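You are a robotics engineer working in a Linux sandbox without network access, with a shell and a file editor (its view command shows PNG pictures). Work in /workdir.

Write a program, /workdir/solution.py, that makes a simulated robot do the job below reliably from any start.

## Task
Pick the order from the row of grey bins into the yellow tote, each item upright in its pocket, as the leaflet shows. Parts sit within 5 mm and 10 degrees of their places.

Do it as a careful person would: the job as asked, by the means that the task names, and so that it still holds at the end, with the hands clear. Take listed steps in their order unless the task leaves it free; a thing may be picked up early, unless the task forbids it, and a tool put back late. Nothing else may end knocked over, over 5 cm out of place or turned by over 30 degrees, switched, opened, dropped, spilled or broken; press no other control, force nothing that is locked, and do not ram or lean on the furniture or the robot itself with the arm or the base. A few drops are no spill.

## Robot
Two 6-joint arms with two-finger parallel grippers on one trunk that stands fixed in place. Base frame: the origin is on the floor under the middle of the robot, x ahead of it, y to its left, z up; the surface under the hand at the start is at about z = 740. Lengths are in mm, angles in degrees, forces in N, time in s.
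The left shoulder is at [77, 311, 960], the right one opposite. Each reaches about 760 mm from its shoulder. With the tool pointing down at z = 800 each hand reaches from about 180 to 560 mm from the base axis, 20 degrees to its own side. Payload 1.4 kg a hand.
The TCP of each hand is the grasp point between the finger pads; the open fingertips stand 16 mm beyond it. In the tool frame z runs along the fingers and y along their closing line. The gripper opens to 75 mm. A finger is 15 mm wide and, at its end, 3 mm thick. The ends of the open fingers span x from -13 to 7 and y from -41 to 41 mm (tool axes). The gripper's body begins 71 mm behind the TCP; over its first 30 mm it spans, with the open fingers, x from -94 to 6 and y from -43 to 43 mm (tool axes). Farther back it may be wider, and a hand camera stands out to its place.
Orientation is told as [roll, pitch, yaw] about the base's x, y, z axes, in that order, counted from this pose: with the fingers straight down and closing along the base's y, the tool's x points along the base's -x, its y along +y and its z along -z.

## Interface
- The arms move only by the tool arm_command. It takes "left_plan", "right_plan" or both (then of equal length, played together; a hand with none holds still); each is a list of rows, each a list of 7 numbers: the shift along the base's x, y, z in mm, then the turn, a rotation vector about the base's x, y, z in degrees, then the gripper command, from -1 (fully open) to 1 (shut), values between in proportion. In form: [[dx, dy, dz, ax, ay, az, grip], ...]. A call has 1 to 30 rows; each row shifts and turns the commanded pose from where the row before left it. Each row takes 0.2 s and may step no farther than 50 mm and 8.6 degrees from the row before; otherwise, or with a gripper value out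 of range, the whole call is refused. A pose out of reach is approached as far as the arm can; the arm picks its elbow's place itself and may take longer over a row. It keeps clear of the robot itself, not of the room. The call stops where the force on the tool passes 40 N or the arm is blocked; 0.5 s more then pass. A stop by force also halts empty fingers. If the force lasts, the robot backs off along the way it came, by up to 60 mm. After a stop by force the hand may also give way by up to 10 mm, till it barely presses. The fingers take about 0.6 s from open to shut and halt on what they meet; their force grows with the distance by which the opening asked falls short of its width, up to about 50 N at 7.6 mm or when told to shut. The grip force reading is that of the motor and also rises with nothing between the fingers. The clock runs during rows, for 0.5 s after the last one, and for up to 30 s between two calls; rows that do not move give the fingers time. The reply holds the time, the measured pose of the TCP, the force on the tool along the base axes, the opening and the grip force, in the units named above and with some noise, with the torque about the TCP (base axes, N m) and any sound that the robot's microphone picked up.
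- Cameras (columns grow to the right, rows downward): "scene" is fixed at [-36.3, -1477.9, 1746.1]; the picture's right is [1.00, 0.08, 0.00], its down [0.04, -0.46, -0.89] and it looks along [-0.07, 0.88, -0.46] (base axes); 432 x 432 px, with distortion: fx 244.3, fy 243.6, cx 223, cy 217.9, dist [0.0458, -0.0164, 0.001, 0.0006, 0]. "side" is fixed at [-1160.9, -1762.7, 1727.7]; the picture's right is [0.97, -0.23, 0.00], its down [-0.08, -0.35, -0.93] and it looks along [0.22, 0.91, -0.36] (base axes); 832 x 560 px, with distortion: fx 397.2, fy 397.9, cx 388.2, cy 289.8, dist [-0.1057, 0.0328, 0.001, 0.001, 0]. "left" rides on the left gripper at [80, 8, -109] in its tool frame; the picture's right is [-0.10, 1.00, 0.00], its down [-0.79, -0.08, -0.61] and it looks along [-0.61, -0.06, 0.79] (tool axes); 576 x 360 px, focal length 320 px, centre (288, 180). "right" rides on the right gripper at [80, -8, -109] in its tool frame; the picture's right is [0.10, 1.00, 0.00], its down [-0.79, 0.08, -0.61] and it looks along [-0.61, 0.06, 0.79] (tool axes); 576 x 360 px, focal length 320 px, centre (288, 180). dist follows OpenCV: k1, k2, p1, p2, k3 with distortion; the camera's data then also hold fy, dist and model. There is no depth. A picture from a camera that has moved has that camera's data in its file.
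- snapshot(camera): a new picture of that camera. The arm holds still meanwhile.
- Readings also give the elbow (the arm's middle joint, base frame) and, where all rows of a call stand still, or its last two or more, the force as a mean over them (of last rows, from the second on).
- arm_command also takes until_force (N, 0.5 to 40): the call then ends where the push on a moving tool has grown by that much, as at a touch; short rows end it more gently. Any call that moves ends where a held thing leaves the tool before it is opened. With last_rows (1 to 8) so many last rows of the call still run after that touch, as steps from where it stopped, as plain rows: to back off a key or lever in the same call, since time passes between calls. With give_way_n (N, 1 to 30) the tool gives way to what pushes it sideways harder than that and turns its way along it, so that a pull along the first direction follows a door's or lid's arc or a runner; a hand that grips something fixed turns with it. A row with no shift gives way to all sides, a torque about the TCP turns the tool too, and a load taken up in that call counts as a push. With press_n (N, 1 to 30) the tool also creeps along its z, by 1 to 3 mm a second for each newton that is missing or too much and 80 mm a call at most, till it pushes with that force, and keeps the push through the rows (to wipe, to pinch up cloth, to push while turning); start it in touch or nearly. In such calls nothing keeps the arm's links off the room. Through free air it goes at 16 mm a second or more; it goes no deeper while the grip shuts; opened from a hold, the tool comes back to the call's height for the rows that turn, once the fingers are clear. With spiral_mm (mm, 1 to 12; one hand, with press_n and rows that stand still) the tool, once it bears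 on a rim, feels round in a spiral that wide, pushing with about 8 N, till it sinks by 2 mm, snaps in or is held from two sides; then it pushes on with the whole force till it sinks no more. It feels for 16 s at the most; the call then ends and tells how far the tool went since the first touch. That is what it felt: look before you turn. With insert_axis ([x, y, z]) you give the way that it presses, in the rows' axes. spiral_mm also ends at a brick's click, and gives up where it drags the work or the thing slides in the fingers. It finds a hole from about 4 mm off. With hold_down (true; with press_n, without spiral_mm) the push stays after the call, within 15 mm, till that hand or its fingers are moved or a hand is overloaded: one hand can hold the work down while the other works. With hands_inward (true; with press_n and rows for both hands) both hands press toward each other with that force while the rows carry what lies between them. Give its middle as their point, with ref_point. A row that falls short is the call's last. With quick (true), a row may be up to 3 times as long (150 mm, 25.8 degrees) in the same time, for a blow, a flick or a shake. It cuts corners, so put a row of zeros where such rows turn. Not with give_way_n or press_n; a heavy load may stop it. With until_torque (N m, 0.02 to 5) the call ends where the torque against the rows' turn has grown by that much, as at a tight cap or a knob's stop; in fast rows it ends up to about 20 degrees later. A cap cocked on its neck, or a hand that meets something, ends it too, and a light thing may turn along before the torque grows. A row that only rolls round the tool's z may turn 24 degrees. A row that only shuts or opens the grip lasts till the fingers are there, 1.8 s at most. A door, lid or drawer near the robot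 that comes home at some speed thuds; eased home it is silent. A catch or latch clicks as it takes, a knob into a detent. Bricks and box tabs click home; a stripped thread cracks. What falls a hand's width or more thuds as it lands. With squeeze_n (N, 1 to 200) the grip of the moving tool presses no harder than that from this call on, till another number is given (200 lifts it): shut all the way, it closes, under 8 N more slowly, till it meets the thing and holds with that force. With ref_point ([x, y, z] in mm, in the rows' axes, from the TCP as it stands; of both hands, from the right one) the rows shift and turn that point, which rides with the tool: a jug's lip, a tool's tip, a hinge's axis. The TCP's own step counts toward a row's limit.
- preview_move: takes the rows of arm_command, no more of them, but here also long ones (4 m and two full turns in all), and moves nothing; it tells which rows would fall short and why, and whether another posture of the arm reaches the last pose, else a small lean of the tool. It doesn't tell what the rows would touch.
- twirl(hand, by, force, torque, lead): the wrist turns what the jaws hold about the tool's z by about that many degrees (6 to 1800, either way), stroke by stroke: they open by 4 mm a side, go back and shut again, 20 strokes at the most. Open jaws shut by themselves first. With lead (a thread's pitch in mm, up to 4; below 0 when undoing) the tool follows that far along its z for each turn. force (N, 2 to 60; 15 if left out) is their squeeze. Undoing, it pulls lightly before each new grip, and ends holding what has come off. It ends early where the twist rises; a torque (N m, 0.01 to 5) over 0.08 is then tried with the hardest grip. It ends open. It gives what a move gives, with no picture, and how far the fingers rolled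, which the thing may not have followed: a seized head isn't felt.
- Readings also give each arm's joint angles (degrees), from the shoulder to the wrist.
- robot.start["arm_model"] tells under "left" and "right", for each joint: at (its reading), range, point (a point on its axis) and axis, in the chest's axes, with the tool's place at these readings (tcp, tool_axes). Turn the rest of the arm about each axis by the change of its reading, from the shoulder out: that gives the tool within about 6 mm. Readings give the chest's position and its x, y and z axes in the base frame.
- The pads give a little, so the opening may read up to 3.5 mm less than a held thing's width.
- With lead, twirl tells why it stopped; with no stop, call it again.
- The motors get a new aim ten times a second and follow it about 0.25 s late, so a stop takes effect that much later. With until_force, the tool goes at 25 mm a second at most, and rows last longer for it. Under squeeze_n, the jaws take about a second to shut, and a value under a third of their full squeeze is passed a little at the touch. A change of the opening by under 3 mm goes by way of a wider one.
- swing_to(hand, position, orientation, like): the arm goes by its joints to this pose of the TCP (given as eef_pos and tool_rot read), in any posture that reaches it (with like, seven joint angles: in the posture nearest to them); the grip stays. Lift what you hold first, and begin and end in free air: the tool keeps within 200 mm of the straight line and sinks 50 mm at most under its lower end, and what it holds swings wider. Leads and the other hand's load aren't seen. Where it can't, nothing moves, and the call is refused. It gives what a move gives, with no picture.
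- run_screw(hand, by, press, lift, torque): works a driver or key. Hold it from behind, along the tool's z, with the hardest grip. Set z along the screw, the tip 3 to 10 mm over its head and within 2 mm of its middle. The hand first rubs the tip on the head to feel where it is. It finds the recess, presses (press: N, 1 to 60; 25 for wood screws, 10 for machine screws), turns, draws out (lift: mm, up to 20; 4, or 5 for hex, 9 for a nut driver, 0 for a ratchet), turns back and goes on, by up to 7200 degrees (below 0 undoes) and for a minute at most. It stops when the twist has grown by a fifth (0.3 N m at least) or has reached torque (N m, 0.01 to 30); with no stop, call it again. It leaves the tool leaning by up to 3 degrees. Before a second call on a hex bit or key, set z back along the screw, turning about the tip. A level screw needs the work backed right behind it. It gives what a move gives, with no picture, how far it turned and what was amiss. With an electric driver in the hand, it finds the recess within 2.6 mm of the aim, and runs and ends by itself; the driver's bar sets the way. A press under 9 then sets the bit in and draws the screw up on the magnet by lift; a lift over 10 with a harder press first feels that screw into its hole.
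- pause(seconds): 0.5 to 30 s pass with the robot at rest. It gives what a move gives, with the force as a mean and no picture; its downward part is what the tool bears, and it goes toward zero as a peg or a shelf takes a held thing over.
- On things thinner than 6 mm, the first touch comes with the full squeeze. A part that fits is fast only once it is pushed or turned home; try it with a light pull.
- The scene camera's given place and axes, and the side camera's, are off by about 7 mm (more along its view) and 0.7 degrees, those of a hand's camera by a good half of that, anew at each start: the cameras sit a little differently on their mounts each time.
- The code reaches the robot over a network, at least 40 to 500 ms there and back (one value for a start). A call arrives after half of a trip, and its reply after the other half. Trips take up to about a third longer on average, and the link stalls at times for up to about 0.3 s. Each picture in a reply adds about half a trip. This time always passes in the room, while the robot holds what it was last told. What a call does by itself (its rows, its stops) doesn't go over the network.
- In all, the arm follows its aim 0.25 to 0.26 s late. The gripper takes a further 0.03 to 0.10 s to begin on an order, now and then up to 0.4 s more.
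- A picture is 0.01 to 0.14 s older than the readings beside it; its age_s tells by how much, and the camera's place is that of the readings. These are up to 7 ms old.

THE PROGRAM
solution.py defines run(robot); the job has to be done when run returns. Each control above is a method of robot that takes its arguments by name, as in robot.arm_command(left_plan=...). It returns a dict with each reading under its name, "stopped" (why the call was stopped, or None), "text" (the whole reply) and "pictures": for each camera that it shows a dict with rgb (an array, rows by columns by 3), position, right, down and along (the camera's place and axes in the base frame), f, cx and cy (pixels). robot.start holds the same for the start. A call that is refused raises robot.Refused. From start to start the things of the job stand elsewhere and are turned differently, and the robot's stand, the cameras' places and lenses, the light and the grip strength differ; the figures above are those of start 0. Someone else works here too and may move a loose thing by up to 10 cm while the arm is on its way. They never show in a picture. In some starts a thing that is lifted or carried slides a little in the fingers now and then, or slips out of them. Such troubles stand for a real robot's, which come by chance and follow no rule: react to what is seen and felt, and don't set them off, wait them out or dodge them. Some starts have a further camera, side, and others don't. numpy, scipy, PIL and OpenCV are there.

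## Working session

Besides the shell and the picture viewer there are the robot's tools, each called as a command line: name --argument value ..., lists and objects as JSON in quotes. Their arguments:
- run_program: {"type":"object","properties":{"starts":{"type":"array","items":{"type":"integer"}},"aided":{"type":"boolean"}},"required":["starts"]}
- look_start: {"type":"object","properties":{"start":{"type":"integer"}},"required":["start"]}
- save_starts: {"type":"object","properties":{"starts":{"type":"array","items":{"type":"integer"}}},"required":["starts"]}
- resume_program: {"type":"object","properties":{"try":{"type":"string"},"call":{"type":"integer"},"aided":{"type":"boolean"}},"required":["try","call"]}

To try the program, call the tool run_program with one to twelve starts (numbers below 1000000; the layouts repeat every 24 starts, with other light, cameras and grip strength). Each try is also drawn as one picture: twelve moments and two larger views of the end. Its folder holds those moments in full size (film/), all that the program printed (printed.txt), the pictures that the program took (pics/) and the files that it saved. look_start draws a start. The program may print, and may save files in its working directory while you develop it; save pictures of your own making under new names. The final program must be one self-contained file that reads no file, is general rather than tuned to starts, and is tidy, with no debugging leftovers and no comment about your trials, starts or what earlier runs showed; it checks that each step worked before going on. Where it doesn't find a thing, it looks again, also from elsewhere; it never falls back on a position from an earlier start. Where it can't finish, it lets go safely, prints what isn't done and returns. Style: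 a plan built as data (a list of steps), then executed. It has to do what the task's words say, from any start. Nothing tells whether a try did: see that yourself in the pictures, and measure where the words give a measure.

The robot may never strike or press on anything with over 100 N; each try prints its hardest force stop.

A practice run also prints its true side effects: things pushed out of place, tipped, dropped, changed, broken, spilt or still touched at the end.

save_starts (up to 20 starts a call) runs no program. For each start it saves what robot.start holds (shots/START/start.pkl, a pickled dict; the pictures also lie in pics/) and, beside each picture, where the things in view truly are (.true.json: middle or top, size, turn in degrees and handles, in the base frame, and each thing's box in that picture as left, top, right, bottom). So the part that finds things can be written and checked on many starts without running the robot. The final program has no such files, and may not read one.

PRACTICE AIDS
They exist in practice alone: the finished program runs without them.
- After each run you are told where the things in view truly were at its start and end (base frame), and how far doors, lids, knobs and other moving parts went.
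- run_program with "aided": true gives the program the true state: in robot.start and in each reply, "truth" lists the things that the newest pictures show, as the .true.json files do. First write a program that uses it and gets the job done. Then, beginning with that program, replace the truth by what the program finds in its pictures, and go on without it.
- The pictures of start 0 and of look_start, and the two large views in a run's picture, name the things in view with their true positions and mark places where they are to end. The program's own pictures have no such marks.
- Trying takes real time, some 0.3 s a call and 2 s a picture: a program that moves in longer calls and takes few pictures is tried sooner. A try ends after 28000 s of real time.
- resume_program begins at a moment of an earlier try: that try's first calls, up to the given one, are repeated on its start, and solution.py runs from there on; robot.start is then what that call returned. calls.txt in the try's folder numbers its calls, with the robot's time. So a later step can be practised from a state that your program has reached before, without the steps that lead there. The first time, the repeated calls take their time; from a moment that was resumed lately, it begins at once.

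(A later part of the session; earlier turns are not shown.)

```bash
cd /workdir && ls && wc -l src/*.py hooks.py && cat src/a_base.py
```

```text
__pycache__
build.sh
dev.py
ed.py
exp1.py
exp2.py
exp3.py
exp4.py
exp_head.py
hooks.py
judge.py
kin.py
lg.sh
montage.py
moved.py
pics
pics.py
runs
shots
solution.py
src
start0
t1.py
t10.py
t11.py
t12.py
t13.py
t14.py
t15.py
t16.py
t2.py
t20.py
t21.py
t22.py
t23.py
t24.py
t25.py
t26.py
t27.py
t28.py
t3.py
t30.py
t31.py
t32.py
t33.py
t34.py
t35.py
t4.py
t5.py
t6.py
t7.py
t8.py
tmp
vis.py
  230 src/a_base.py
  236 src/b_arm.py
  478 src/c_see.py
  136 src/d_plan.py
  384 src/e_job.py
   73 hooks.py
 1537 total
"""Pick an order from the grey bins into the pockets of the yellow tote.

The hand cameras are calibrated on the tote, the table is surveyed, and a list of steps that
follows the leaflet is carried out. Every grasp and every release is planned against a model of
what stands on the table, aimed with a fresh picture and checked afterwards.

Lengths are in mm and angles in degrees. A pose is a 4 x 4 matrix. Poses are true poses in the
base frame unless they are called "read", which is what the motors tell and are told.
"""
from collections import namedtuple
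from dataclasses import dataclass
from itertools import cycle

import cv2
import numpy as np
from scipy.optimize import least_squares, linear_sum_assignment
from scipy.spatial.transform import Rotation

# ---------------------------------------------------------------------------------------------
# The job
# ---------------------------------------------------------------------------------------------

# Half the footprint, the height, and the hue with its tolerance.
Kind = namedtuple("Kind", "name half height round hue")

VITAMIN = Kind("vitamin jar", (22, 22), 86, True, (27, 6))
LIGHTS = Kind("fairy light box", (22, 22), 90, False, (214, 12))
MINT = Kind("mint tin", (22, 22), 86, True, (138, 18))
CRAYON = Kind("crayon box", (26, 14), 92, False, (4, 8))
ZINC = Kind("zinc jar", (22, 22), 86, True, (266, 15))
LIQUORICE = Kind("liquorice tin", (22, 22), 86, True, None)
BULB = Kind("bulb box", (21, 21), 78, False, None)
CHALK = Kind("chalk box", (25, 13), 84, False, (45, 6))
BIN = Kind("bin", (97, 72), 65, False, None)
TOTE = Kind("tote", (179.1, 92.9), 43.4, False, (57, 9))
FINGER = Kind("finger", None, None, False, None)
OTHER_GOODS = (ZINC, LIQUORICE, BULB, CHALK)

# The leaflet's steps in their order: the goods, and their pockets as (column, row). Columns
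# count from the tote's middle toward the box pockets, row 1 is the one with the square pockets.
LEAFLET = (
    (VITAMIN, ((-2, 1), (-1, 1), (0, -1))),
    (LIGHTS, ((1, 1), (2, 1))),
    (MINT, ((-2, -1), (-1, -1), (0, 1))),
    (CRAYON, ((1, -1), (2, -1))),
)
ORDERED_GOODS = tuple(kind for kind, _ in LEAFLET)
POCKETS = {pocket: kind for kind, pockets in LEAFLET for pocket in pockets}

TABLE = 740.0
BIN_FLOOR = 4.0                 # heights are above the table
BIN_WALL = 7.0
POCKET_PITCH = (69.0, 43.0)
POCKET_PLAY = 1.8
POCKET_FLOOR = 6.2
FOAM_TOP = 34.1
CHAMFER = 3.1
TOTE_INSIDE = (172.6, 85.95)


class Failure(Exception):
    """A step did not work."""


@dataclass(eq=False)
class Thing:
    """Something on the table; its pose is that of the middle of its foot."""
    kind: Kind
    pose: np.ndarray
    pocket: tuple = None

    @property
    def xy(self):
        return self.pose[:2, 3]

    @property
    def yaw(self):
        return yaw_of(self.pose)


# ---------------------------------------------------------------------------------------------
# Geometry
# ---------------------------------------------------------------------------------------------

def turn(axis, angle):
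    """The pose that turns about axis 0, 1 or 2; the angle may be an array."""
    angle = np.radians(angle)
    pose = np.tile(np.eye(4), np.shape(angle) + (1, 1))
    i, j = (axis + 1) % 3, (axis + 2) % 3
    pose[..., i, i] = pose[..., j, j] = np.cos(angle)
    pose[..., j, i] = np.sin(angle)
    pose[..., i, j] = -np.sin(angle)
    return pose


def shift(x=0.0, y=0.0, z=0.0):
    offset = np.stack(np.broadcast_arrays(x, y, z), -1)
    pose = np.tile(np.eye(4), offset.shape[:-1] + (1, 1))
    pose[..., :3, 3] = offset
    return pose


def nudge(six):
    """The pose made of a shift and a rotation vector."""
    pose = np.eye(4)
    pose[:3, 3] = six[:3]
    pose[:3, :3] = cv2.Rodrigues(np.radians(np.asarray(six[3:6], float)))[0]
    return pose


def six_of(pose):
    return np.concatenate([pose[..., :3, 3],
                           Rotation.from_matrix(pose[..., :3, :3]).as_rotvec(degrees=True)], -1)


def inverse(pose):
    return np.linalg.inv(pose)


def carry(pose, points):
    return points @ np.swapaxes(pose[..., :3, :3], -1, -2) + pose[..., None, :3, 3]


def yaw_of(pose):
    return np.degrees(np.arctan2(pose[..., 1, 0], pose[..., 0, 0]))


def tilt_of(pose):
    return np.degrees(np.arccos(np.clip(pose[..., 2, 2], -1, 1)))


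def apart(pose, other):
    return np.linalg.norm(pose[:3, 3] - other[:3, 3])


def wrap(angle, period=360.0):
    return (angle + period / 2) % period - period / 2


def standing(x, y, z, yaw):
    return shift(x, y, z) @ turn(2, yaw)


def at_height(pose, z):
    return shift(z=z - pose[2, 3]) @ pose


def tool_pose(x, y, z, heading, lean):
    """The fingers close level and lean from straight down toward the heading."""
    return standing(x, y, z, heading) @ turn(1, 180.0 - np.asarray(lean))


def middle_of(thing):
    return thing.pose @ shift(z=thing.kind.height / 2)


def outline_distance(kind, points):
    """Signed distance of points, given in a thing's own frame, from its outline."""
    if kind.round:
        return np.hypot(points[..., 0], points[..., 1]) - kind.half[0]
    return box_distance(abs(points[..., 0]) - kind.half[0], abs(points[..., 1]) - kind.half[1])


def box_distance(a, b):
    return np.hypot(np.maximum(a, 0), np.maximum(b, 0)) + np.minimum(np.maximum(a, b), 0)


def solid_distance(thing, points):
    """Signed distance of points from a thing; bins and the tote are hollow."""
    local = (points - thing.pose[:3, 3]) @ thing.pose[:3, :3]
    side, height = outline_distance(thing.kind, local), local[..., 2]
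    above = height - thing.kind.height
    if thing.kind not in (BIN, TOTE):
        return box_distance(side, np.maximum(above, -height))
    rim = box_distance(abs(side + BIN_WALL / 2) - BIN_WALL / 2, above)
    return np.minimum(rim, box_distance(side, height - (FOAM_TOP if thing.kind is TOTE else BIN_FLOOR)))


def pocket_pose(tote_pose, pocket):
    return tote_pose @ shift(pocket[0] * POCKET_PITCH[0], pocket[1] * POCKET_PITCH[1], POCKET_FLOOR)


# ---------------------------------------------------------------------------------------------
# The arm's model. Joints: heading, shoulder, elbow, wrist pitch, wrist side, roll.
# ---------------------------------------------------------------------------------------------

SHOULDER_OUT, UPPER_ARM, FOREARM, ELBOW_BEND = 20.0, 264.0, 252.25, 13.76
WRIST, HAND, CRANK = 74.0, 166.3, 44.0
JOINT_LOW = np.array([-120.0, -88.0, 30.0, -88.0, -88.0, -118.0])
JOINT_HIGH = np.array([120.0, 118.0, 175.0, 88.0, 88.0, 118.0])
FULL_OPENING = 75.0

# A finger in the tool frame: the x of its front and back edge, and its thickness, along z.
FINGER_Z = (16, 8, 0, -12, -21, -30, -42, -53)
FINGER_FRONT = 7.0
FINGER_BACK = (-12, -20, -28, -35, -41, -47, -57, -85)
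FINGER_THICKNESS = (2.5, 3.5, 4.5, 6.5, 10, 14, 18.5, 23)
# Likewise for the outline of its end, as it shows in the hand's camera: z, back edge, thickness.
FINGER_OUTLINE = ((-30, -40.0, 12.9), (-12, -28.7, 5.7), (0, -21.3, 3.6), (8, -14.9, 2.2), (16, -7.5, 0.3))
FINGER_PAD = 0.7


def forward_kinematics(q):
    """The tool's pose, from the point where the first joint's axis is at shoulder height."""
    heading, shoulder, elbow, pitch, side, roll = np.moveaxis(q, -1, 0)
    return (turn(2, heading) @ shift(SHOULDER_OUT) @ turn(1, shoulder) @ shift(z=UPPER_ARM)
            @ turn(1, elbow - ELBOW_BEND) @ shift(z=FOREARM) @ turn(1, pitch + ELBOW_BEND)
            @ shift(z=WRIST) @ turn(0, -side) @ turn(2, roll) @ shift(CRANK, 0, HAND))


def inverse_kinematics(pose):
    """The joints for a pose; beyond reach the elbow reads less than straight."""
    x, z = pose[..., :3, 0], pose[..., :3, 2]
    wrist = pose[..., :3, 3] - HAND * z - CRANK * x
    heading = np.arctan2(wrist[..., 1], wrist[..., 0])
    out = np.stack([np.cos(heading), np.sin(heading), 0 * heading], -1)
    side = np.arcsin(np.clip(z[..., 1] * out[..., 0] - z[..., 0] * out[..., 1], -1, 1))
    slope = np.arctan2((z * out).sum(-1), z[..., 2]) % (2 * np.pi)
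    far = (wrist * out).sum(-1) - SHOULDER_OUT - WRIST * np.sin(slope)
    high = wrist[..., 2] - WRIST * np.cos(slope)
    cosine = (far ** 2 + high ** 2 - UPPER_ARM ** 2 - FOREARM ** 2) / (2 * UPPER_ARM * FOREARM)
    bend = np.arccos(np.clip(cosine, -1, 1))
    shoulder = np.arctan2(far, high) - np.arctan2(FOREARM * np.sin(bend),
                                                  UPPER_ARM + FOREARM * np.cos(bend))
    level = np.cos(slope)[..., None] * out - np.sin(slope)[..., None] * np.array([0, 0, 1.0])
    roll = np.arctan2((x * np.cross(z, level)).sum(-1), (x * level).sum(-1))
    q = np.degrees(np.stack([heading, shoulder, bend, slope - shoulder - bend, side, roll], -1))
    q[..., 2] += ELBOW_BEND - 100 * np.maximum(cosine - 1, 0)
    q[..., 3] -= ELBOW_BEND
    return q
```

```bash
cd /workdir && cat src/b_arm.py
```

```text
def gravity_torques(q):
    """What the arm's own weight puts on the shoulder, elbow, wrist pitch and wrist side, in N m."""
    _, shoulder, elbow, pitch, side, _ = np.moveaxis(np.radians(q), -1, 0)
    slope = shoulder + elbow + pitch
    at_pitch = np.sin(slope) * (0.94 + 0.45 * np.cos(side))
    at_elbow = at_pitch + 5.1 * np.sin(shoulder + elbow - np.radians(ELBOW_BEND))
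    return np.stack([at_elbow + 8.4 * np.sin(shoulder), at_elbow, at_pitch,
                     -0.45 * np.cos(slope) * np.sin(side)], -1)


# How the true arm differs from its readings, as expected values and their spreads.
OFFSETS, SAG, FOOT, MOUNT = slice(0, 6), slice(6, 10), slice(10, 16), slice(16, 22)
FLAWS_EXPECTED = np.array([0, 0, 0, 0, 0, 0, 0.05, 0.1, 0.5, 0.8,
                           0, 0, -7, 0, -0.9, 0, 0, 0, 0, 0, 0, 0])
FLAWS_SPREAD = np.array([1, 1.5, 1.5, 3, 2, 3.5, 0.05, 0.25, 0.25, 0.8,
                         10, 5, 5, 0.3, 0.5, 0.1, 2.5, 2.5, 5, 0.4, 0.4, 0.4])

ROW_SHIFT, ROW_TURN, MOST_ROWS = 40.0, 7.0, 30
CARRY_HEIGHT = 930.0            # of the TCP, with a load clear of everything on the table
SQUEEZE = 30.0
TOUCH = 10.0

# The robot's stand and an arm's foot, with the room that the robot keeps from them.
STAND = Thing(Kind("stand", (181, 431), 876, False, None), np.eye(4))
ARM_FOOT = Kind("arm foot", (82, 82), 1000, True, None)


def camera_pose(data):
    pose = shift(*data["position"])
    axes = np.array([data["right"], data["down"], data["along"]], float).T
    pose[:3, :3] = Rotation.from_matrix(axes).as_matrix()
    return pose


def steps_between(reads):
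    """The shifts and turns that lead from each of these poses to the next."""
    turns = reads[1:, :3, :3] @ np.swapaxes(reads[:-1, :3, :3], 1, 2)
    return np.hstack([np.diff(reads[:, :3, 3], axis=0), Rotation.from_matrix(turns).as_rotvec(degrees=True)])


def play(arms, paths, **options):
    """Lead arms along paths, each a function from the share of the way to the read poses.

    Gives the reason if the robot stopped on the way.
    """
    count = 1
    while True:
        steps = [steps_between(path(np.linspace(0, 1, count + 1))) for path in paths]
        sizes = np.linalg.norm(np.concatenate(steps).reshape(-1, 2, 3), axis=2) / (ROW_SHIFT, ROW_TURN)
        if sizes.max() <= 1:
            break
        count += 1
    for first in range(0, count + 1, MOST_ROWS):
        plans = {}
        for arm, its_steps in zip(arms, steps):
            rows = np.vstack([its_steps, np.zeros(6)])[first:first + MOST_ROWS]
            plans[f"{arm.name}_plan"] = [[*row, 1 - 2 * arm.opening / FULL_OPENING] for row in rows.tolist()]
        reply = arms[0].robot.arm_command(**plans, **options)
        for arm in arms:
            arm.reply = reply
        if reply["stopped"]:
            return reply["stopped"]
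    return None


class Arm:
    """One arm with its gripper and its camera, moved in true poses."""

    def __init__(self, robot, name):
        self.robot, self.name = robot, name
        self.side = 1 if name == "left" else -1
        self.base = shift(60.0, 300.0 * self.side, 960.0)
        self.flaws = FLAWS_EXPECTED.copy()
        self.reply = robot.start
        self.mount = inverse(self.read_pose()) @ camera_pose(robot.start["pictures"][name])
        self.opening = FULL_OPENING
        self.load = None
        self.keep_out = 0.0
        self.first_picture = Picture(self, robot.start["pictures"][name])

    def reading(self, name):
        return self.reply[f"{self.name}_{name}"]

    def read_pose(self):
        roll, pitch, yaw = self.reading("tool_rot")
        return (shift(*self.reading("eef_pos")) @ turn(2, yaw) @ turn(1, pitch) @ turn(0, roll)
                @ turn(1, 180.0))

    def read_joints(self, read_pose):
        return inverse_kinematics(inverse(self.base) @ read_pose)

    @staticmethod
    def joint_errors(q, flaws):
        errors = flaws[OFFSETS] + np.zeros_like(q)
        errors[..., 1:5] += flaws[SAG] * gravity_torques(q)
        return errors

    def tool_at(self, q, flaws=None):
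        flaws = self.flaws if flaws is None else flaws
        return self.base @ nudge(flaws[FOOT]) @ forward_kinematics(q + self.joint_errors(q, flaws))

    def camera_at(self, q, flaws=None):
        flaws = self.flaws if flaws is None else flaws
        return self.tool_at(q, flaws) @ self.mount @ nudge(flaws[MOUNT])

    def joints_for(self, pose):
        """What the joints have to read for the tool to be at this pose."""
        true = inverse_kinematics(inverse(self.base @ nudge(self.flaws[FOOT])) @ pose)
        return true - self.joint_errors(true - self.flaws[OFFSETS], self.flaws)

    def joint_room(self, pose):
        """How far the joints are from their limits at this pose; below 0 it is out of reach."""
        q = self.joints_for(pose)
        straight = q[..., 2] + self.joint_errors(q, self.flaws)[..., 2] - JOINT_LOW[2]
        return np.minimum(np.minimum(q - JOINT_LOW, JOINT_HIGH - q).min(-1), straight)

    def body_room(self, poses):
        """How much closer the robot would let the hand come to its own body."""
        reads = self.base @ forward_kinematics(self.joints_for(poses))
        points = carry(reads, np.array([(88, 9 * self.side, -120), (-4, 58, -61), (-4, -58, -61), (0, 0, 10)]))
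        parts = (STAND, Thing(ARM_FOOT, at_height(self.base, 0.0)))
        return np.min([solid_distance(part, points) for part in parts], (0, -1)) - self.keep_out

    def bearing(self, xy):
        """The heading and the distance of a place, from the first joint's axis."""
        x, y = np.moveaxis(xy - self.base[:2, 3], -1, 0)
        return np.degrees(np.arctan2(y, x)), np.hypot(x, y)

    def polar_pose(self, heading, distance, z, lean, twist=0.0):
        x, y = (self.base @ turn(2, heading) @ shift(distance))[:2, 3]
        return tool_pose(x, y, z, heading + twist, lean)

    @property
    def pose(self):
        return self.tool_at(self.read_joints(self.read_pose()))

    def reachable(self, poses):
        """The poses, each leaned out as little as it takes to be within reach."""
        leaned = poses[..., None, :, :] @ turn(1, -np.arange(0.0, 30.0, 0.5))
        margin = np.interp(leaned[..., 2, 3], (CARRY_HEIGHT - 70, CARRY_HEIGHT - 10), (0.5, 7.0))
        choice = np.minimum(self.joint_room(leaned), margin).argmax(-1)
        return np.take_along_axis(leaned, choice[..., None, None, None], -3)[..., 0, :, :]

    def line(self, goal):
        start = self.pose
        turned = Rotation.from_matrix(start[:3, :3].T @ goal[:3, :3]).as_rotvec()

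        def path(shares):
            poses = shift(*np.outer(goal[:3, 3] - start[:3, 3], shares)) @ start
            poses[:, :3, :3] = start[:3, :3] @ Rotation.from_rotvec(np.outer(shares, turned)).as_matrix()
            reads = self.base @ forward_kinematics(self.joints_for(self.reachable(poses)))
            reads[0] = self.read_pose()
            return reads
        return path

    def arc(self, goal):
        """A path by the joints, which never sinks below the straight line."""
        start, end = self.read_joints(self.read_pose()), self.joints_for(self.reachable(goal))

        def path(shares):
            reads = self.base @ forward_kinematics(start + np.outer(shares, end - start))
            heights = reads[:, 2, 3]
            reads[:, 2, 3] = np.maximum(heights, heights[0] + shares * (heights[-1] - heights[0]))
            return reads
        return path

    def follow(self, path, **options):
        stopped = play([self], [path], **options)
        if "the robot's body" in self.reply["text"]:
            self.keep_out += 4.0
        if self.load and self.reading("width") < 0.5 * self.load.width:
            self.load, dropped = None, self.load
            raise Failure(f"the {dropped.thing.kind.name} slipped out of the fingers")
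        return stopped

    def go(self, path):
        end = path(np.array([0.0, 1.0]))[-1]
        stopped = self.follow(path)
        if stopped or apart(self.read_pose(), end) > 20:
            raise Failure(f"the {self.name} arm did not arrive ({stopped or 'it fell short'})")

    def feel_to(self, goal):
        """Go straight to a pose, slowly and no farther than a touch; gives the distance left.

        The joints' friction can feel like a touch, so it goes on as long as it gets on.
        """
        left = apart(self.pose, goal)
        for _ in range(4):
            stopped = self.follow(self.line(goal), until_force=TOUCH)
            before, left = left, apart(self.pose, goal)
            if not stopped or left > before - 2.0:
                break
        return left

    def settle(self, goal, within=0.8):
        """Go straight to a pose, and make up for what the soft joints stay behind."""
        for _ in range(4):
            miss = six_of(inverse(goal) @ self.pose)
            if np.linalg.norm(miss[:3]) < within and np.linalg.norm(miss[3:]) < within / 2:
                return
            self.go(self.line(goal))

    def rise(self):
        if self.pose[2, 3] < CARRY_HEIGHT - 12:
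            self.go(self.line(at_height(self.pose, CARRY_HEIGHT)))

    def travel(self, goal):
        """Up, across and down to a pose."""
        self.rise()
        self.go(self.arc(at_height(goal, max(goal[2, 3], CARRY_HEIGHT))))
        if goal[2, 3] < CARRY_HEIGHT:
            self.go(self.line(goal))

    def set_fingers(self, opening):
        self.opening = float(opening)
        rows = [[0.0] * 6 + [1 - 2 * self.opening / FULL_OPENING]] * 3
        self.reply = self.robot.arm_command(**{f"{self.name}_plan": rows}, squeeze_n=SQUEEZE)

    def look(self):
        """A picture; one that is taken as a joint slips is off, so two in a row have to agree."""
        shots = []
        while len(shots) < 2 or (len(shots) < 6 and not alike(shots[-2]["rgb"], shots[-1]["rgb"])):
            shots.append(self.robot.snapshot(camera=self.name)["pictures"][self.name])
        return Picture(self, {**shots[-1], "rgb": np.mean([shot["rgb"] for shot in shots[-2:]], 0)})

    def view_of(self, place, twist=0.0, least_lean=0.0):
        """A pose from which the camera looks down on a place as steeply as the arm can."""
        heading, distance = self.bearing(place[:2])
        z, leans = CARRY_HEIGHT + 15, np.arange(least_lean, 60.0, 2.0)
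        cameras = tool_pose(0.0, 0.0, z, 0.0, leans) @ self.mount
        ahead = cameras[:, 0, 3] + (cameras[:, 2, 3] - place[2]) * np.tan(np.radians(leans + 24))
        poses = np.array([self.polar_pose(heading, max(distance - gap, 200.0), z, lean, twist)
                          for gap, lean in zip(ahead, leans)])
        return poses[np.minimum(self.joint_room(poses), 6.0).argmax()]
```

```bash
cd /workdir && cat src/c_see.py
```

```text
# ---------------------------------------------------------------------------------------------
# Pictures
# ---------------------------------------------------------------------------------------------

def white_balanced(rgb):
    image = cv2.GaussianBlur(rgb.astype(np.float32), (0, 0), 0.6)
    sample = image[::4, ::4].reshape(-1, 3)
    sample = sample[sample.sum(1) > 120]
    white = np.ones(3, np.float32)
    for limit in (0.35, 0.15, 0.08):
        grey = sample[np.ptp(sample / white, axis=1) < limit * (sample / white).max(1)]
        if len(grey) > 50:
            white = np.median(grey / grey.mean(1, keepdims=True), 0)
    return image / white


def alike(rgb, other):
    """Whether two pictures show the same to within a pixel, whatever their brightness."""
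    change = np.subtract(*(np.log(cv2.GaussianBlur(image.mean(2), (0, 0), 1.5) + 20) for image in (rgb, other)))
    return np.quantile(abs(change - cv2.GaussianBlur(change, (0, 0), 5)), 0.995) < 0.08


def tint_of(rgb, kind):
    """How much of this kind's colour each pixel has; that of a finger is darkness."""
    if kind is FINGER:
        return 60 * np.maximum(6 - np.log(rgb.mean(-1) + 10), 0)
    hue, tolerance = np.radians(kind.hue, dtype=np.float32)
    a = rgb[..., 0] - (rgb[..., 1] + rgb[..., 2]) / 2
    b = (rgb[..., 1] - rgb[..., 2]) * 0.866
    along, across = a * np.cos(hue) + b * np.sin(hue), abs(b * np.cos(hue) - a * np.sin(hue))
    return np.maximum(along - 4 * np.maximum(across - np.tan(tolerance) * abs(along), 0), 0)


def sample(image, pixels):
    x, y = np.moveaxis(np.clip(pixels, -1e4, 1e4).astype(np.float32), -1, 0)
    return cv2.remap(image, np.atleast_2d(x), np.atleast_2d(y), cv2.INTER_LINEAR,
                     borderMode=cv2.BORDER_REPLICATE).reshape(x.shape + image.shape[2:])


class Picture:
    """A hand camera's picture, and where the arm was for it."""

    def __init__(self, arm, data):
        self.arm = arm
        self.joints = arm.read_joints(camera_pose(data) @ inverse(arm.mount))
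        self.focal, self.centre = data["f"], np.array([data["cx"], data["cy"]]) - 0.5
        self.rgb = white_balanced(data["rgb"])
        self.opening = arm.reading("width")
        self.tints = {}

    @property
    def camera(self):
        return self.arm.camera_at(self.joints)

    @property
    def tool(self):
        return self.arm.tool_at(self.joints)

    def project(self, points, pose):
        """The pixels of points; pose is that of their frame in the camera's."""
        seen = points @ pose[:3, :3].T + pose[:3, 3]
        return self.focal * seen[..., :2] / np.maximum(seen[..., 2:], 1.0) + self.centre

    def tint(self, kind):
        if kind not in self.tints:
            self.tints[kind] = tint_of(self.rgb, kind)
        return self.tints[kind]

    def free(self, margin):
        """1 where the picture shows the room, 0 at its border and within margin of the hand."""
        mask = np.zeros(self.rgb.shape[:2], np.uint8)
        mask[3:-3, 3:-3] = 1
        parts = [[(x, y, -64) for x in (8, -94) for y in (-62, 62)]]
        for sign in (-1, 1):
            parts.append([(x, sign * (self.opening / 2 + y), z)
                          for z, back, thickness in zip(FINGER_Z, FINGER_BACK, FINGER_THICKNESS)
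                          for x in (FINGER_FRONT, back) for y in (0, thickness)])
        for part in parts:
            pixels = self.project(np.array(part, float), inverse(self.camera) @ self.tool)
            hull = cv2.convexHull(pixels.round().astype(np.int32))
            cv2.fillConvexPoly(mask, hull, 0)
            cv2.polylines(mask, [hull], True, 0, 2 * margin + 1)
        return mask.astype(np.float32)


# ---------------------------------------------------------------------------------------------
# Fitting the edges of a thing to a picture
# ---------------------------------------------------------------------------------------------

UP = np.array([0.0, 0.0, 1.0])

# Points on a thing's edges, their normals in the picture, and the pixels where they were found.
Sighting = namedtuple("Sighting", "picture points normals found")
# A fitted pose, the share of the visible edges that were found, and those edges.
Fit = namedtuple("Fit", "pose match sighting")


def outline(kind, step, grow=0.0):
    """Points around a thing's footprint, in their order, and the outward normals there."""
    a, b = np.add(kind.half, grow)
    if kind.round:
        angles = np.linspace(0, 360, int(2 * np.pi * a / step), endpoint=False)
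        normals = turn(2, angles)[:, :3, 0]
        return a * normals, normals
    points, normals = [], []
    for quarter, (out, along) in enumerate(((a, b), (b, a), (a, b), (b, a))):
        normal, tangent = turn(2, 90.0 * quarter)[:3, :2].T
        spread = np.linspace(-along, along, int(2 * along / step) + 1)
        points += [out * normal + place * tangent for place in spread]
        normals += [normal] * len(spread)
    return np.array(points), np.array(normals)


def goods_edges(kind, eye):
    """The silhouette from eye: points, their tangents, and directions away from the colour."""
    points, normals = outline(kind, 3.0)
    tangents = np.cross(UP, normals)
    facing = ((eye - points) * normals).sum(1) > 0
    top, foot = facing != (eye[2] > kind.height), facing != (eye[2] < 0)
    edges = [(points[top] + kind.height * UP, tangents[top], normals[top] + UP),
             (points[foot], tangents[foot], normals[foot] - UP)]
    heights = np.arange(2.0, kind.height, 3.0)[:, None]
    for index in np.flatnonzero(facing != np.roll(facing, 1)):
        edges.append(np.broadcast_arrays(points[index] + heights * UP, UP,
                                         normals[index] + normals[index - 1]))
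    return [np.concatenate(part) for part in zip(*edges)]


def tote_edges(eye):
    """Likewise for the tote's yellow: its rim, and what shows of the floors of its pockets."""
    def ray_at(points, height):
        return points + (eye - points) * ((height - points[:, 2:]) / (eye[2] - points[:, 2:]))

    edges = []

    def add(points, away, keep):
        edges.append((points[keep], np.cross(UP, away[keep]), away[keep]))

    inside = TOTE._replace(half=TOTE_INSIDE)
    lip = FOAM_TOP - CHAMFER
    for pocket, kind in POCKETS.items():
        middle = pocket_pose(np.eye(4), pocket)[:3, 3] * (1, 1, 0)
        for height, grow in ((POCKET_FLOOR, 0.0), (lip, 0.0), (FOAM_TOP, CHAMFER)):
            points, normals = outline(kind, 5.0, POCKET_PLAY + grow)
            points = points + middle + height * UP
            at_floor, at_lip, at_top = (outline_distance(kind, ray_at(points, level) - middle) - POCKET_PLAY
                                        for level in (POCKET_FLOOR, lip, FOAM_TOP))
            add(points, normals, (np.maximum(np.maximum(at_floor, at_lip), at_top - CHAMFER) < 0.01)
                & (np.minimum(at_floor, at_lip) < -2)
                & (outline_distance(inside, ray_at(points, TOTE.height)) < -3))
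    points, normals = outline(inside, 6.0)
    facing = ((eye - points) * normals).sum(1)
    add(points + TOTE.height * UP, -normals, facing > 0)
    add(points + FOAM_TOP * UP, -normals, facing < -10)
    points, normals = outline(TOTE, 6.0)
    add(points + TOTE.height * UP, normals, ((eye - points) * normals).sum(1) < -5)
    return [np.concatenate(part) for part in zip(*edges)]


def finger_edges():
    """Likewise for a finger whose inner face lies at y = 0."""
    z = np.arange(-28.0, 15.0, 2.0)
    nodes, backs, thicknesses = np.transpose(FINGER_OUTLINE)
    inner = np.c_[np.interp(z, nodes, backs), 0 * z, z]
    outer = np.c_[FINGER_FRONT + 0 * z, np.interp(z, nodes, thicknesses), z]
    return (np.vstack([inner, outer]), np.vstack([np.gradient(inner, axis=0), np.gradient(outer, axis=0)]),
            np.repeat([[0.0, -1.0, 0.0], [0.0, 1.0, 0.0]], len(z), 0))


def hidden(points, eye, things):
    """Which points lie behind one of the things, seen from eye."""
    covered = np.zeros(len(points), bool)
    for thing in things:
        start, end = carry(inverse(thing.pose), points), carry(inverse(thing.pose), eye[None])
        below = thing.kind.height - start[:, 2]
        share = np.clip(below / np.maximum(end[:, 2] - start[:, 2], 1e-3), 0, 1)
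        ray = start + (end - start) * (np.linspace(0, 1, 16)[:, None] * share)[..., None]
        within = (outline_distance(thing.kind, ray) < 1.0) & (ray[..., 2] > -1)
        covered |= (within != within[0]).any(0)
    return covered


def visible_edges(picture, thing, others, held=False):
    """The thing's edge points that the picture should show, their pixels and their normals."""
    camera = picture.camera
    view = inverse(camera) @ thing.pose
    eye = inverse(view)[:3, 3]
    points, tangents, away = (tote_edges(eye) if thing.kind is TOTE else
                              finger_edges() if thing.kind is FINGER else goods_edges(thing.kind, eye))
    pixels = picture.project(points, view)
    normals = (picture.project(points + 0.1 * tangents, view) - pixels)[:, ::-1] * (1, -1)
    normals *= np.sign((normals * (picture.project(points + 0.1 * away, view) - pixels)).sum(1))[:, None]
    normals /= np.linalg.norm(normals, axis=1, keepdims=True) + 1e-12
    keep = (abs(pixels - picture.centre) < picture.centre - 3).all(1)
    if not held:
        keep &= sample(picture.free(3), pixels) > 0.5
    if thing.pocket:
        keep &= points[:, 2] > FOAM_TOP
    keep &= ~hidden(carry(thing.pose, points), camera[:3, 3], [other for other in others if other is not thing])
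    return points[keep], pixels[keep], normals[keep]


def best_slide(tint, pixels, normals, reach):
    """The shift in the picture, up to reach, that puts the points on the edges of a colour."""
    soft = cv2.GaussianBlur(np.sqrt(tint), (0, 0), 1.5)
    slope = np.dstack([cv2.Sobel(soft, -1, 1, 0), cv2.Sobel(soft, -1, 0, 1)])
    steps = np.linspace(-reach, reach, 2 * int(reach / 1.5) + 1)
    slides = np.stack(np.meshgrid(steps, steps), -1).reshape(-1, 2)
    scores = -np.tanh((sample(slope, pixels + slides[:, None]) * normals).sum(-1) / 6).sum(1)
    return slides[scores.argmax()]


def find_edges(tint, pixels, normals, reach):
    """Where the colour ends along each normal, and whether it does so within reach."""
    steps = np.arange(-reach - 1, reach + 1.01, 0.5)
    lines, along = pixels[:, None] + normals[:, None] * steps[:, None], normals[:, None, ::-1] * (1, -1)
    values = np.mean([sample(tint, lines + aside * along) for aside in (-1, 0, 1)], 0)
    drops, steps = values[:, :-2] - values[:, 2:], steps[1:-1]
    best = np.clip((drops * (1 - 0.5 * (steps / (reach + 1)) ** 2)).argmax(1), 1, len(steps) - 2)
    before, peak, after = (drops[np.arange(len(best)), best + k] for k in (-1, 0, 1))
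    offset = steps[best] + np.clip(0.25 * (before - after) / np.minimum(before - 2 * peak + after, -1e-6), -0.5, 0.5)
    return pixels + normals * (offset[:, None] - 0.1), (peak > 1.5) & (peak > 0.97 * np.maximum(before, after))


def misses(sighting, view):
    """How far, in pixels, the edges were found from where they should be."""
    return ((sighting.picture.project(sighting.points, view) - sighting.found) * sighting.normals).sum(1)


def softened(errors, scale):
    return errors / np.sqrt(1 + (errors / scale) ** 2)


def trace(picture, thing, others, spread, reach, pivot=None):
    """Fit a thing's pose to a picture; it may change by about spread, in the frame pivot."""
    held = pivot is not None
    pivot = pivot if held else thing.pose
    rest, to_camera, tint = inverse(pivot) @ thing.pose, inverse(picture.camera), picture.tint(thing.kind)
    fitted, change = Thing(thing.kind, thing.pose, thing.pocket), np.zeros(6)
    others = [other for other in others if other is not thing]
    zoom = 1.0 if thing.kind in (TOTE, FINGER) else max(220 / apart(picture.camera, middle_of(thing)), 1.0)
    for stage, near in enumerate(zoom * np.array([7.0, 5.0, 3.0, 2.0])):
        points, pixels, normals = visible_edges(picture, fitted, others, held)
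        if len(points) < 20:
            return Fit(thing.pose, 0.0, None)
        if stage == 0:
            pixels = pixels + best_slide(tint, pixels, normals, reach)
        found, sure = find_edges(tint, pixels, normals, near)
        sighting = Sighting(picture, points[sure], normals[sure], found[sure])

        def residuals(change, scale):
            errors = misses(sighting, to_camera @ pivot @ nudge(change * spread) @ rest)
            return np.concatenate([softened(errors, scale), change])

        for scale in (50.0, near / 3)[stage > 0:]:
            change = least_squares(residuals, change, args=(scale,), method="lm").x
        fitted.pose = pivot @ nudge(change * spread) @ rest
    good = abs(misses(sighting, to_camera @ fitted.pose)) < zoom
    return Fit(fitted.pose, good.sum() / len(points), Sighting(picture, *(part[good] for part in sighting[1:])))


def sight_fingers(picture):
    """Sightings of the open fingers, with their points in the tool frame."""
    sightings = []
    for sign in (-1, 1):
        place = np.diag([1.0, sign, 1.0, 1.0]) @ shift(y=picture.opening / 2 + FINGER_PAD)
        fit = trace(picture, Thing(FINGER, picture.tool @ place), [], FLAWS_SPREAD[MOUNT], 20, picture.tool)
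        if fit.match > 0.7:
            sightings.append(fit.sighting._replace(points=carry(place, fit.sighting.points)))
    return sightings


def calibrate(arms, tote, sightings, fingers):
    """Find the arms' flaws and the tote's place that explain the sightings of tote and fingers."""
    def unpack(values):
        flaws = FLAWS_EXPECTED + values[3:].reshape(len(arms), -1) * FLAWS_SPREAD
        return tote.pose @ standing(20 * values[0], 20 * values[1], 0.0, 5 * values[2]), flaws

    def residuals(values, scale):
        pose, flaws = unpack(values)
        parts = [values[3:], 0.01 * values[:3]]
        for arm, its_flaws in zip(arms, flaws):
            own = [sighting for sighting in sightings if sighting.picture.arm is arm]
            if own:
                cameras = arm.camera_at(np.array([sighting.picture.joints for sighting in own]), its_flaws)
                parts += [softened(misses(sighting, view), scale)
                          for sighting, view in zip(own, inverse(cameras) @ pose)]
            view = inverse(arm.mount @ nudge(its_flaws[MOUNT]))
            parts += [softened(misses(sighting, view), scale) for sighting in fingers if sighting.picture.arm is arm]
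        return np.concatenate(parts)

    values = np.concatenate([np.zeros(3), *((arm.flaws - FLAWS_EXPECTED) / FLAWS_SPREAD for arm in arms)])
    for scale in (50.0, 1.5):
        values = least_squares(residuals, values, args=(scale,), method="lm", ftol=1e-3).x
    tote.pose, flaws = unpack(values)
    for arm, its_flaws in zip(arms, flaws):
        arm.flaws = its_flaws


# ---------------------------------------------------------------------------------------------
# Finding things in views from above
# ---------------------------------------------------------------------------------------------

def table_grid(cell, around=None, radius=0.0):
    """Places on the table that the arms can reach, or those around one place."""
    low, high = ((170, -720), (840, 720)) if around is None else (around - radius, around + radius)
    return np.stack(np.meshgrid(*(np.arange(a, b, cell) for a, b in zip(low, high))), -1)


def from_above(picture, image, grid, height, camera):
    """An image as it would look from above, if all of it lay at one height."""
    points = np.dstack([grid, np.full(grid.shape[:2], height)])
    return sample(image, picture.project(points, inverse(camera)))


def stencil(kind, yaw, cell, border):
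    """The signed distance from a turned footprint, on a small grid around it."""
    count = int((np.hypot(*kind.half) + border) / cell)
    steps = np.arange(-count, count + 1) * cell
    return outline_distance(kind, np.stack(np.meshgrid(steps, steps), -1) @ turn(2, yaw)[:2, :2])


def correlate(image, kernel):
    return cv2.filter2D(image, -1, kernel.astype(np.float32), borderType=cv2.BORDER_CONSTANT)


def spot_tote(picture, tilts=((0, 0),), around=None):
    """Search for the yellow rim around dark foam, trying the camera at some tilts.

    Gives the score and the tote's pose as it seems from where the camera is believed to be.
    """
    cell, camera = 5.0, picture.camera
    grid = table_grid(cell, around, 330.0)
    yellow = cv2.GaussianBlur(np.minimum(picture.tint(TOTE) / 30, 1), (0, 0), 1.5) * picture.free(0)
    kernels = {}
    for yaw in np.arange(60.0, 121.0, 4.0):
        distance = stencil(TOTE, yaw, cell, 10)
        rim, foam = np.exp(-((distance + 4) / 6) ** 2), np.exp(-((distance + 24) / 6) ** 2)
        kernels[yaw] = rim / rim.sum() - foam / foam.sum()
    best = (0.0, None)
    for tilt in tilts:
        tilted = shift(*camera[:3, 3]) @ nudge((0, 0, 0, *tilt, 0)) @ shift(*-camera[:3, 3]) @ camera
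        top = from_above(picture, yellow, grid, TABLE + TOTE.height, tilted)
        for yaw, kernel in kernels.items():
            _, score, _, (column, row) = cv2.minMaxLoc(correlate(top, kernel))
            if score > best[0]:
                best = (score, camera @ inverse(tilted) @ standing(*grid[row, column], TABLE, yaw))
    return best


def top_view(pictures, grid, height):
    """The pictures merged at one height: colour, edge directions, and where any of them saw."""
    colour, edges, weights = 0.0, 0.0, 0.0
    for picture in pictures:
        camera = picture.camera
        layers = np.dstack([cv2.GaussianBlur(picture.rgb, (0, 0), 0.6), picture.free(8)])
        top = from_above(picture, layers, grid, height, camera)
        dx, dy = (cv2.Sobel(np.sqrt(top[..., :3]), -1, *order, scale=1 / 8) for order in ((1, 0), (0, 1)))
        xx, yy, xy = (dx * dx).sum(-1), (dy * dy).sum(-1), (dx * dy).sum(-1)
        drop = camera[2, 3] - height
        steep = drop / np.sqrt(((grid - camera[:2, 3]) ** 2).sum(-1) + drop ** 2)
        weight = (cv2.erode(top[..., 3], None) * np.maximum(steep - 0.2, 0) ** 2).astype(np.float32)[..., None]
        colour = colour + weight * top[..., :3]
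        edges = edges + weight * np.dstack([xx - yy, 2 * xy]) / (xx + yy + 0.1)[..., None]
        weights = weights + weight
    return colour / (weights + 1e-9), edges / (weights + 1e-9), (weights[..., 0] > 1e-4).astype(np.float32)


def top_scores(kind, view, cell):
    """For each place, how well the top of this kind fits there, and at which yaw."""
    colour, edges, seen = view
    if kind is BIN:
        yaws = np.arange(57.0, 124.0, 3.0)
    else:
        yaws = np.arange(0.0, 1 if kind.round else 90 if kind.half[0] == kind.half[1] else 180, 7.5)
    fitting = tint_of(colour, kind) / 20 if kind.hue else 1.5 - np.ptp(colour, axis=2) / 25
    fitting = np.clip(fitting, 0, 1) * seen
    scores = []
    for yaw in yaws:
        distance = stencil(kind, yaw, cell, 6) + (BIN_WALL / 2 if kind is BIN else 0)
        dy, dx = np.gradient(distance / cell)
        line, face = np.exp(-(distance / 1.5) ** 2), distance < -3

        def along(part):
            part = part / part.sum()
            return (correlate(edges[..., 0], part * (dx * dx - dy * dy))
                    + correlate(edges[..., 1], part * 2 * dx * dy)) / np.maximum(correlate(seen, part), 0.7)

        if kind is BIN:
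            sides = [along(line * (dx * x + dy * y > 0.7)) for x, y in ((1, 0), (0, 1), (-1, 0), (0, -1))]
            scores.append((np.mean(sides, 0) + np.min(sides, 0)) / 2)
        else:
            scores.append(along(line) * np.clip(correlate(fitting, face / face.sum()) / 0.6, 0, 1) ** 2)
    return np.max(scores, 0), yaws[np.argmax(scores, 0)]


def tops_of(kind, pictures, around=None, radius=0.0):
    """Things of this kind that the pictures may show, with their scores, the best first."""
    cell = 2.5 if kind is BIN else 2.0
    grid = table_grid(cell, around, radius)
    height = TABLE + kind.height + (0.0 if kind is BIN else BIN_FLOOR / 2)
    scores, yaws = top_scores(kind, top_view(pictures, grid, height), cell)
    peaks = (scores > 0.3) & (scores == cv2.dilate(scores, np.ones((9, 9), np.uint8)))
    return sorted(((score, Thing(kind, standing(*xy, TABLE, yaw)))
                   for score, xy, yaw in zip(scores[peaks], grid[peaks], yaws[peaks])), key=lambda top: -top[0])


def stands_in(thing, container):
    return outline_distance(container.kind, carry(inverse(container.pose), thing.pose[None, :3, 3]))[0] < 0


def overlaps(thing, other):
    points, _ = outline(thing.kind, 10.0, -8.0)
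    points = carry(inverse(other.pose) @ thing.pose, points)
    return stands_in(thing, other) or outline_distance(other.kind, points).min() < 0


def grounded(thing, world):
    """The thing's pose, upright on the table or on the floor of the bin that it stands in."""
    raised = any(other.kind is BIN and stands_in(thing, other) for other in world)
    return standing(*thing.xy, TABLE + BIN_FLOOR * raised, thing.yaw)


ON_THE_TABLE = np.array([15, 15, 1.0, 0.3, 0.3, 6])


def confirm(thing, pictures, world):
    """Fit the thing to the pictures that show it best; gives the share of its edges found."""
    def size(picture):
        points, _, _ = visible_edges(picture, thing, world)
        return len(points) / np.linalg.norm(picture.camera[:3, 3] - thing.pose[:3, 3])

    thing.pose = grounded(thing, world)
    fits = [trace(picture, thing, world, ON_THE_TABLE, 6) for picture in sorted(pictures, key=size)[-3:]]
    fits = [fit for fit in fits if fit.sighting]
    if not fits:
        return 0.0
    weights = [len(fit.sighting.points) ** 2 + 1 for fit in fits]
    change = np.average([six_of(inverse(thing.pose) @ fit.pose) for fit in fits], 0, weights)
    thing.pose = thing.pose @ nudge(change)
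    thing.pose = grounded(thing, world)
    return np.average([fit.match for fit in fits], 0, weights)


def find_bins(pictures, tote):
    bins = []
    for score, candidate in tops_of(BIN, pictures):
        if score > 0.38 and candidate.xy[0] < tote.xy[0] and not any(overlaps(candidate, other) for other in [tote, *bins]):
            bins.append(candidate)
    return bins


def find_goods(wanted, pictures, world, around=None, radius=0.0):
    """Standing goods, where nothing is known to stand; wanted tells how many of each kind.

    More than that are only believed where they show clearly.
    """
    def free(thing, others):
        return not any(other.kind is not BIN and overlaps(thing, other) for other in others)

    candidates = []
    for kind, count in wanted.items():
        tops = []
        for score, thing in tops_of(kind, pictures, around, radius):
            thing.pose = grounded(thing, world)
            in_a_bin = thing.pose[2, 3] > TABLE
            if len(tops) < count + 4 and free(thing, world + tops) and (kind in ORDERED_GOODS or in_a_bin):
                tops.append(thing)
                candidates.append((score * (0.4 + confirm(thing, pictures, world) if kind.hue else 1.0), thing))
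    found = []
    for score, thing in sorted(candidates, key=lambda candidate: -candidate[0]):
        expected = sum(other.kind is thing.kind for other in found) < wanted[thing.kind]
        if score > (0.38 if expected else 0.7) and free(thing, world + found):
            thing.score = score
            found.append(thing)
    return found
```

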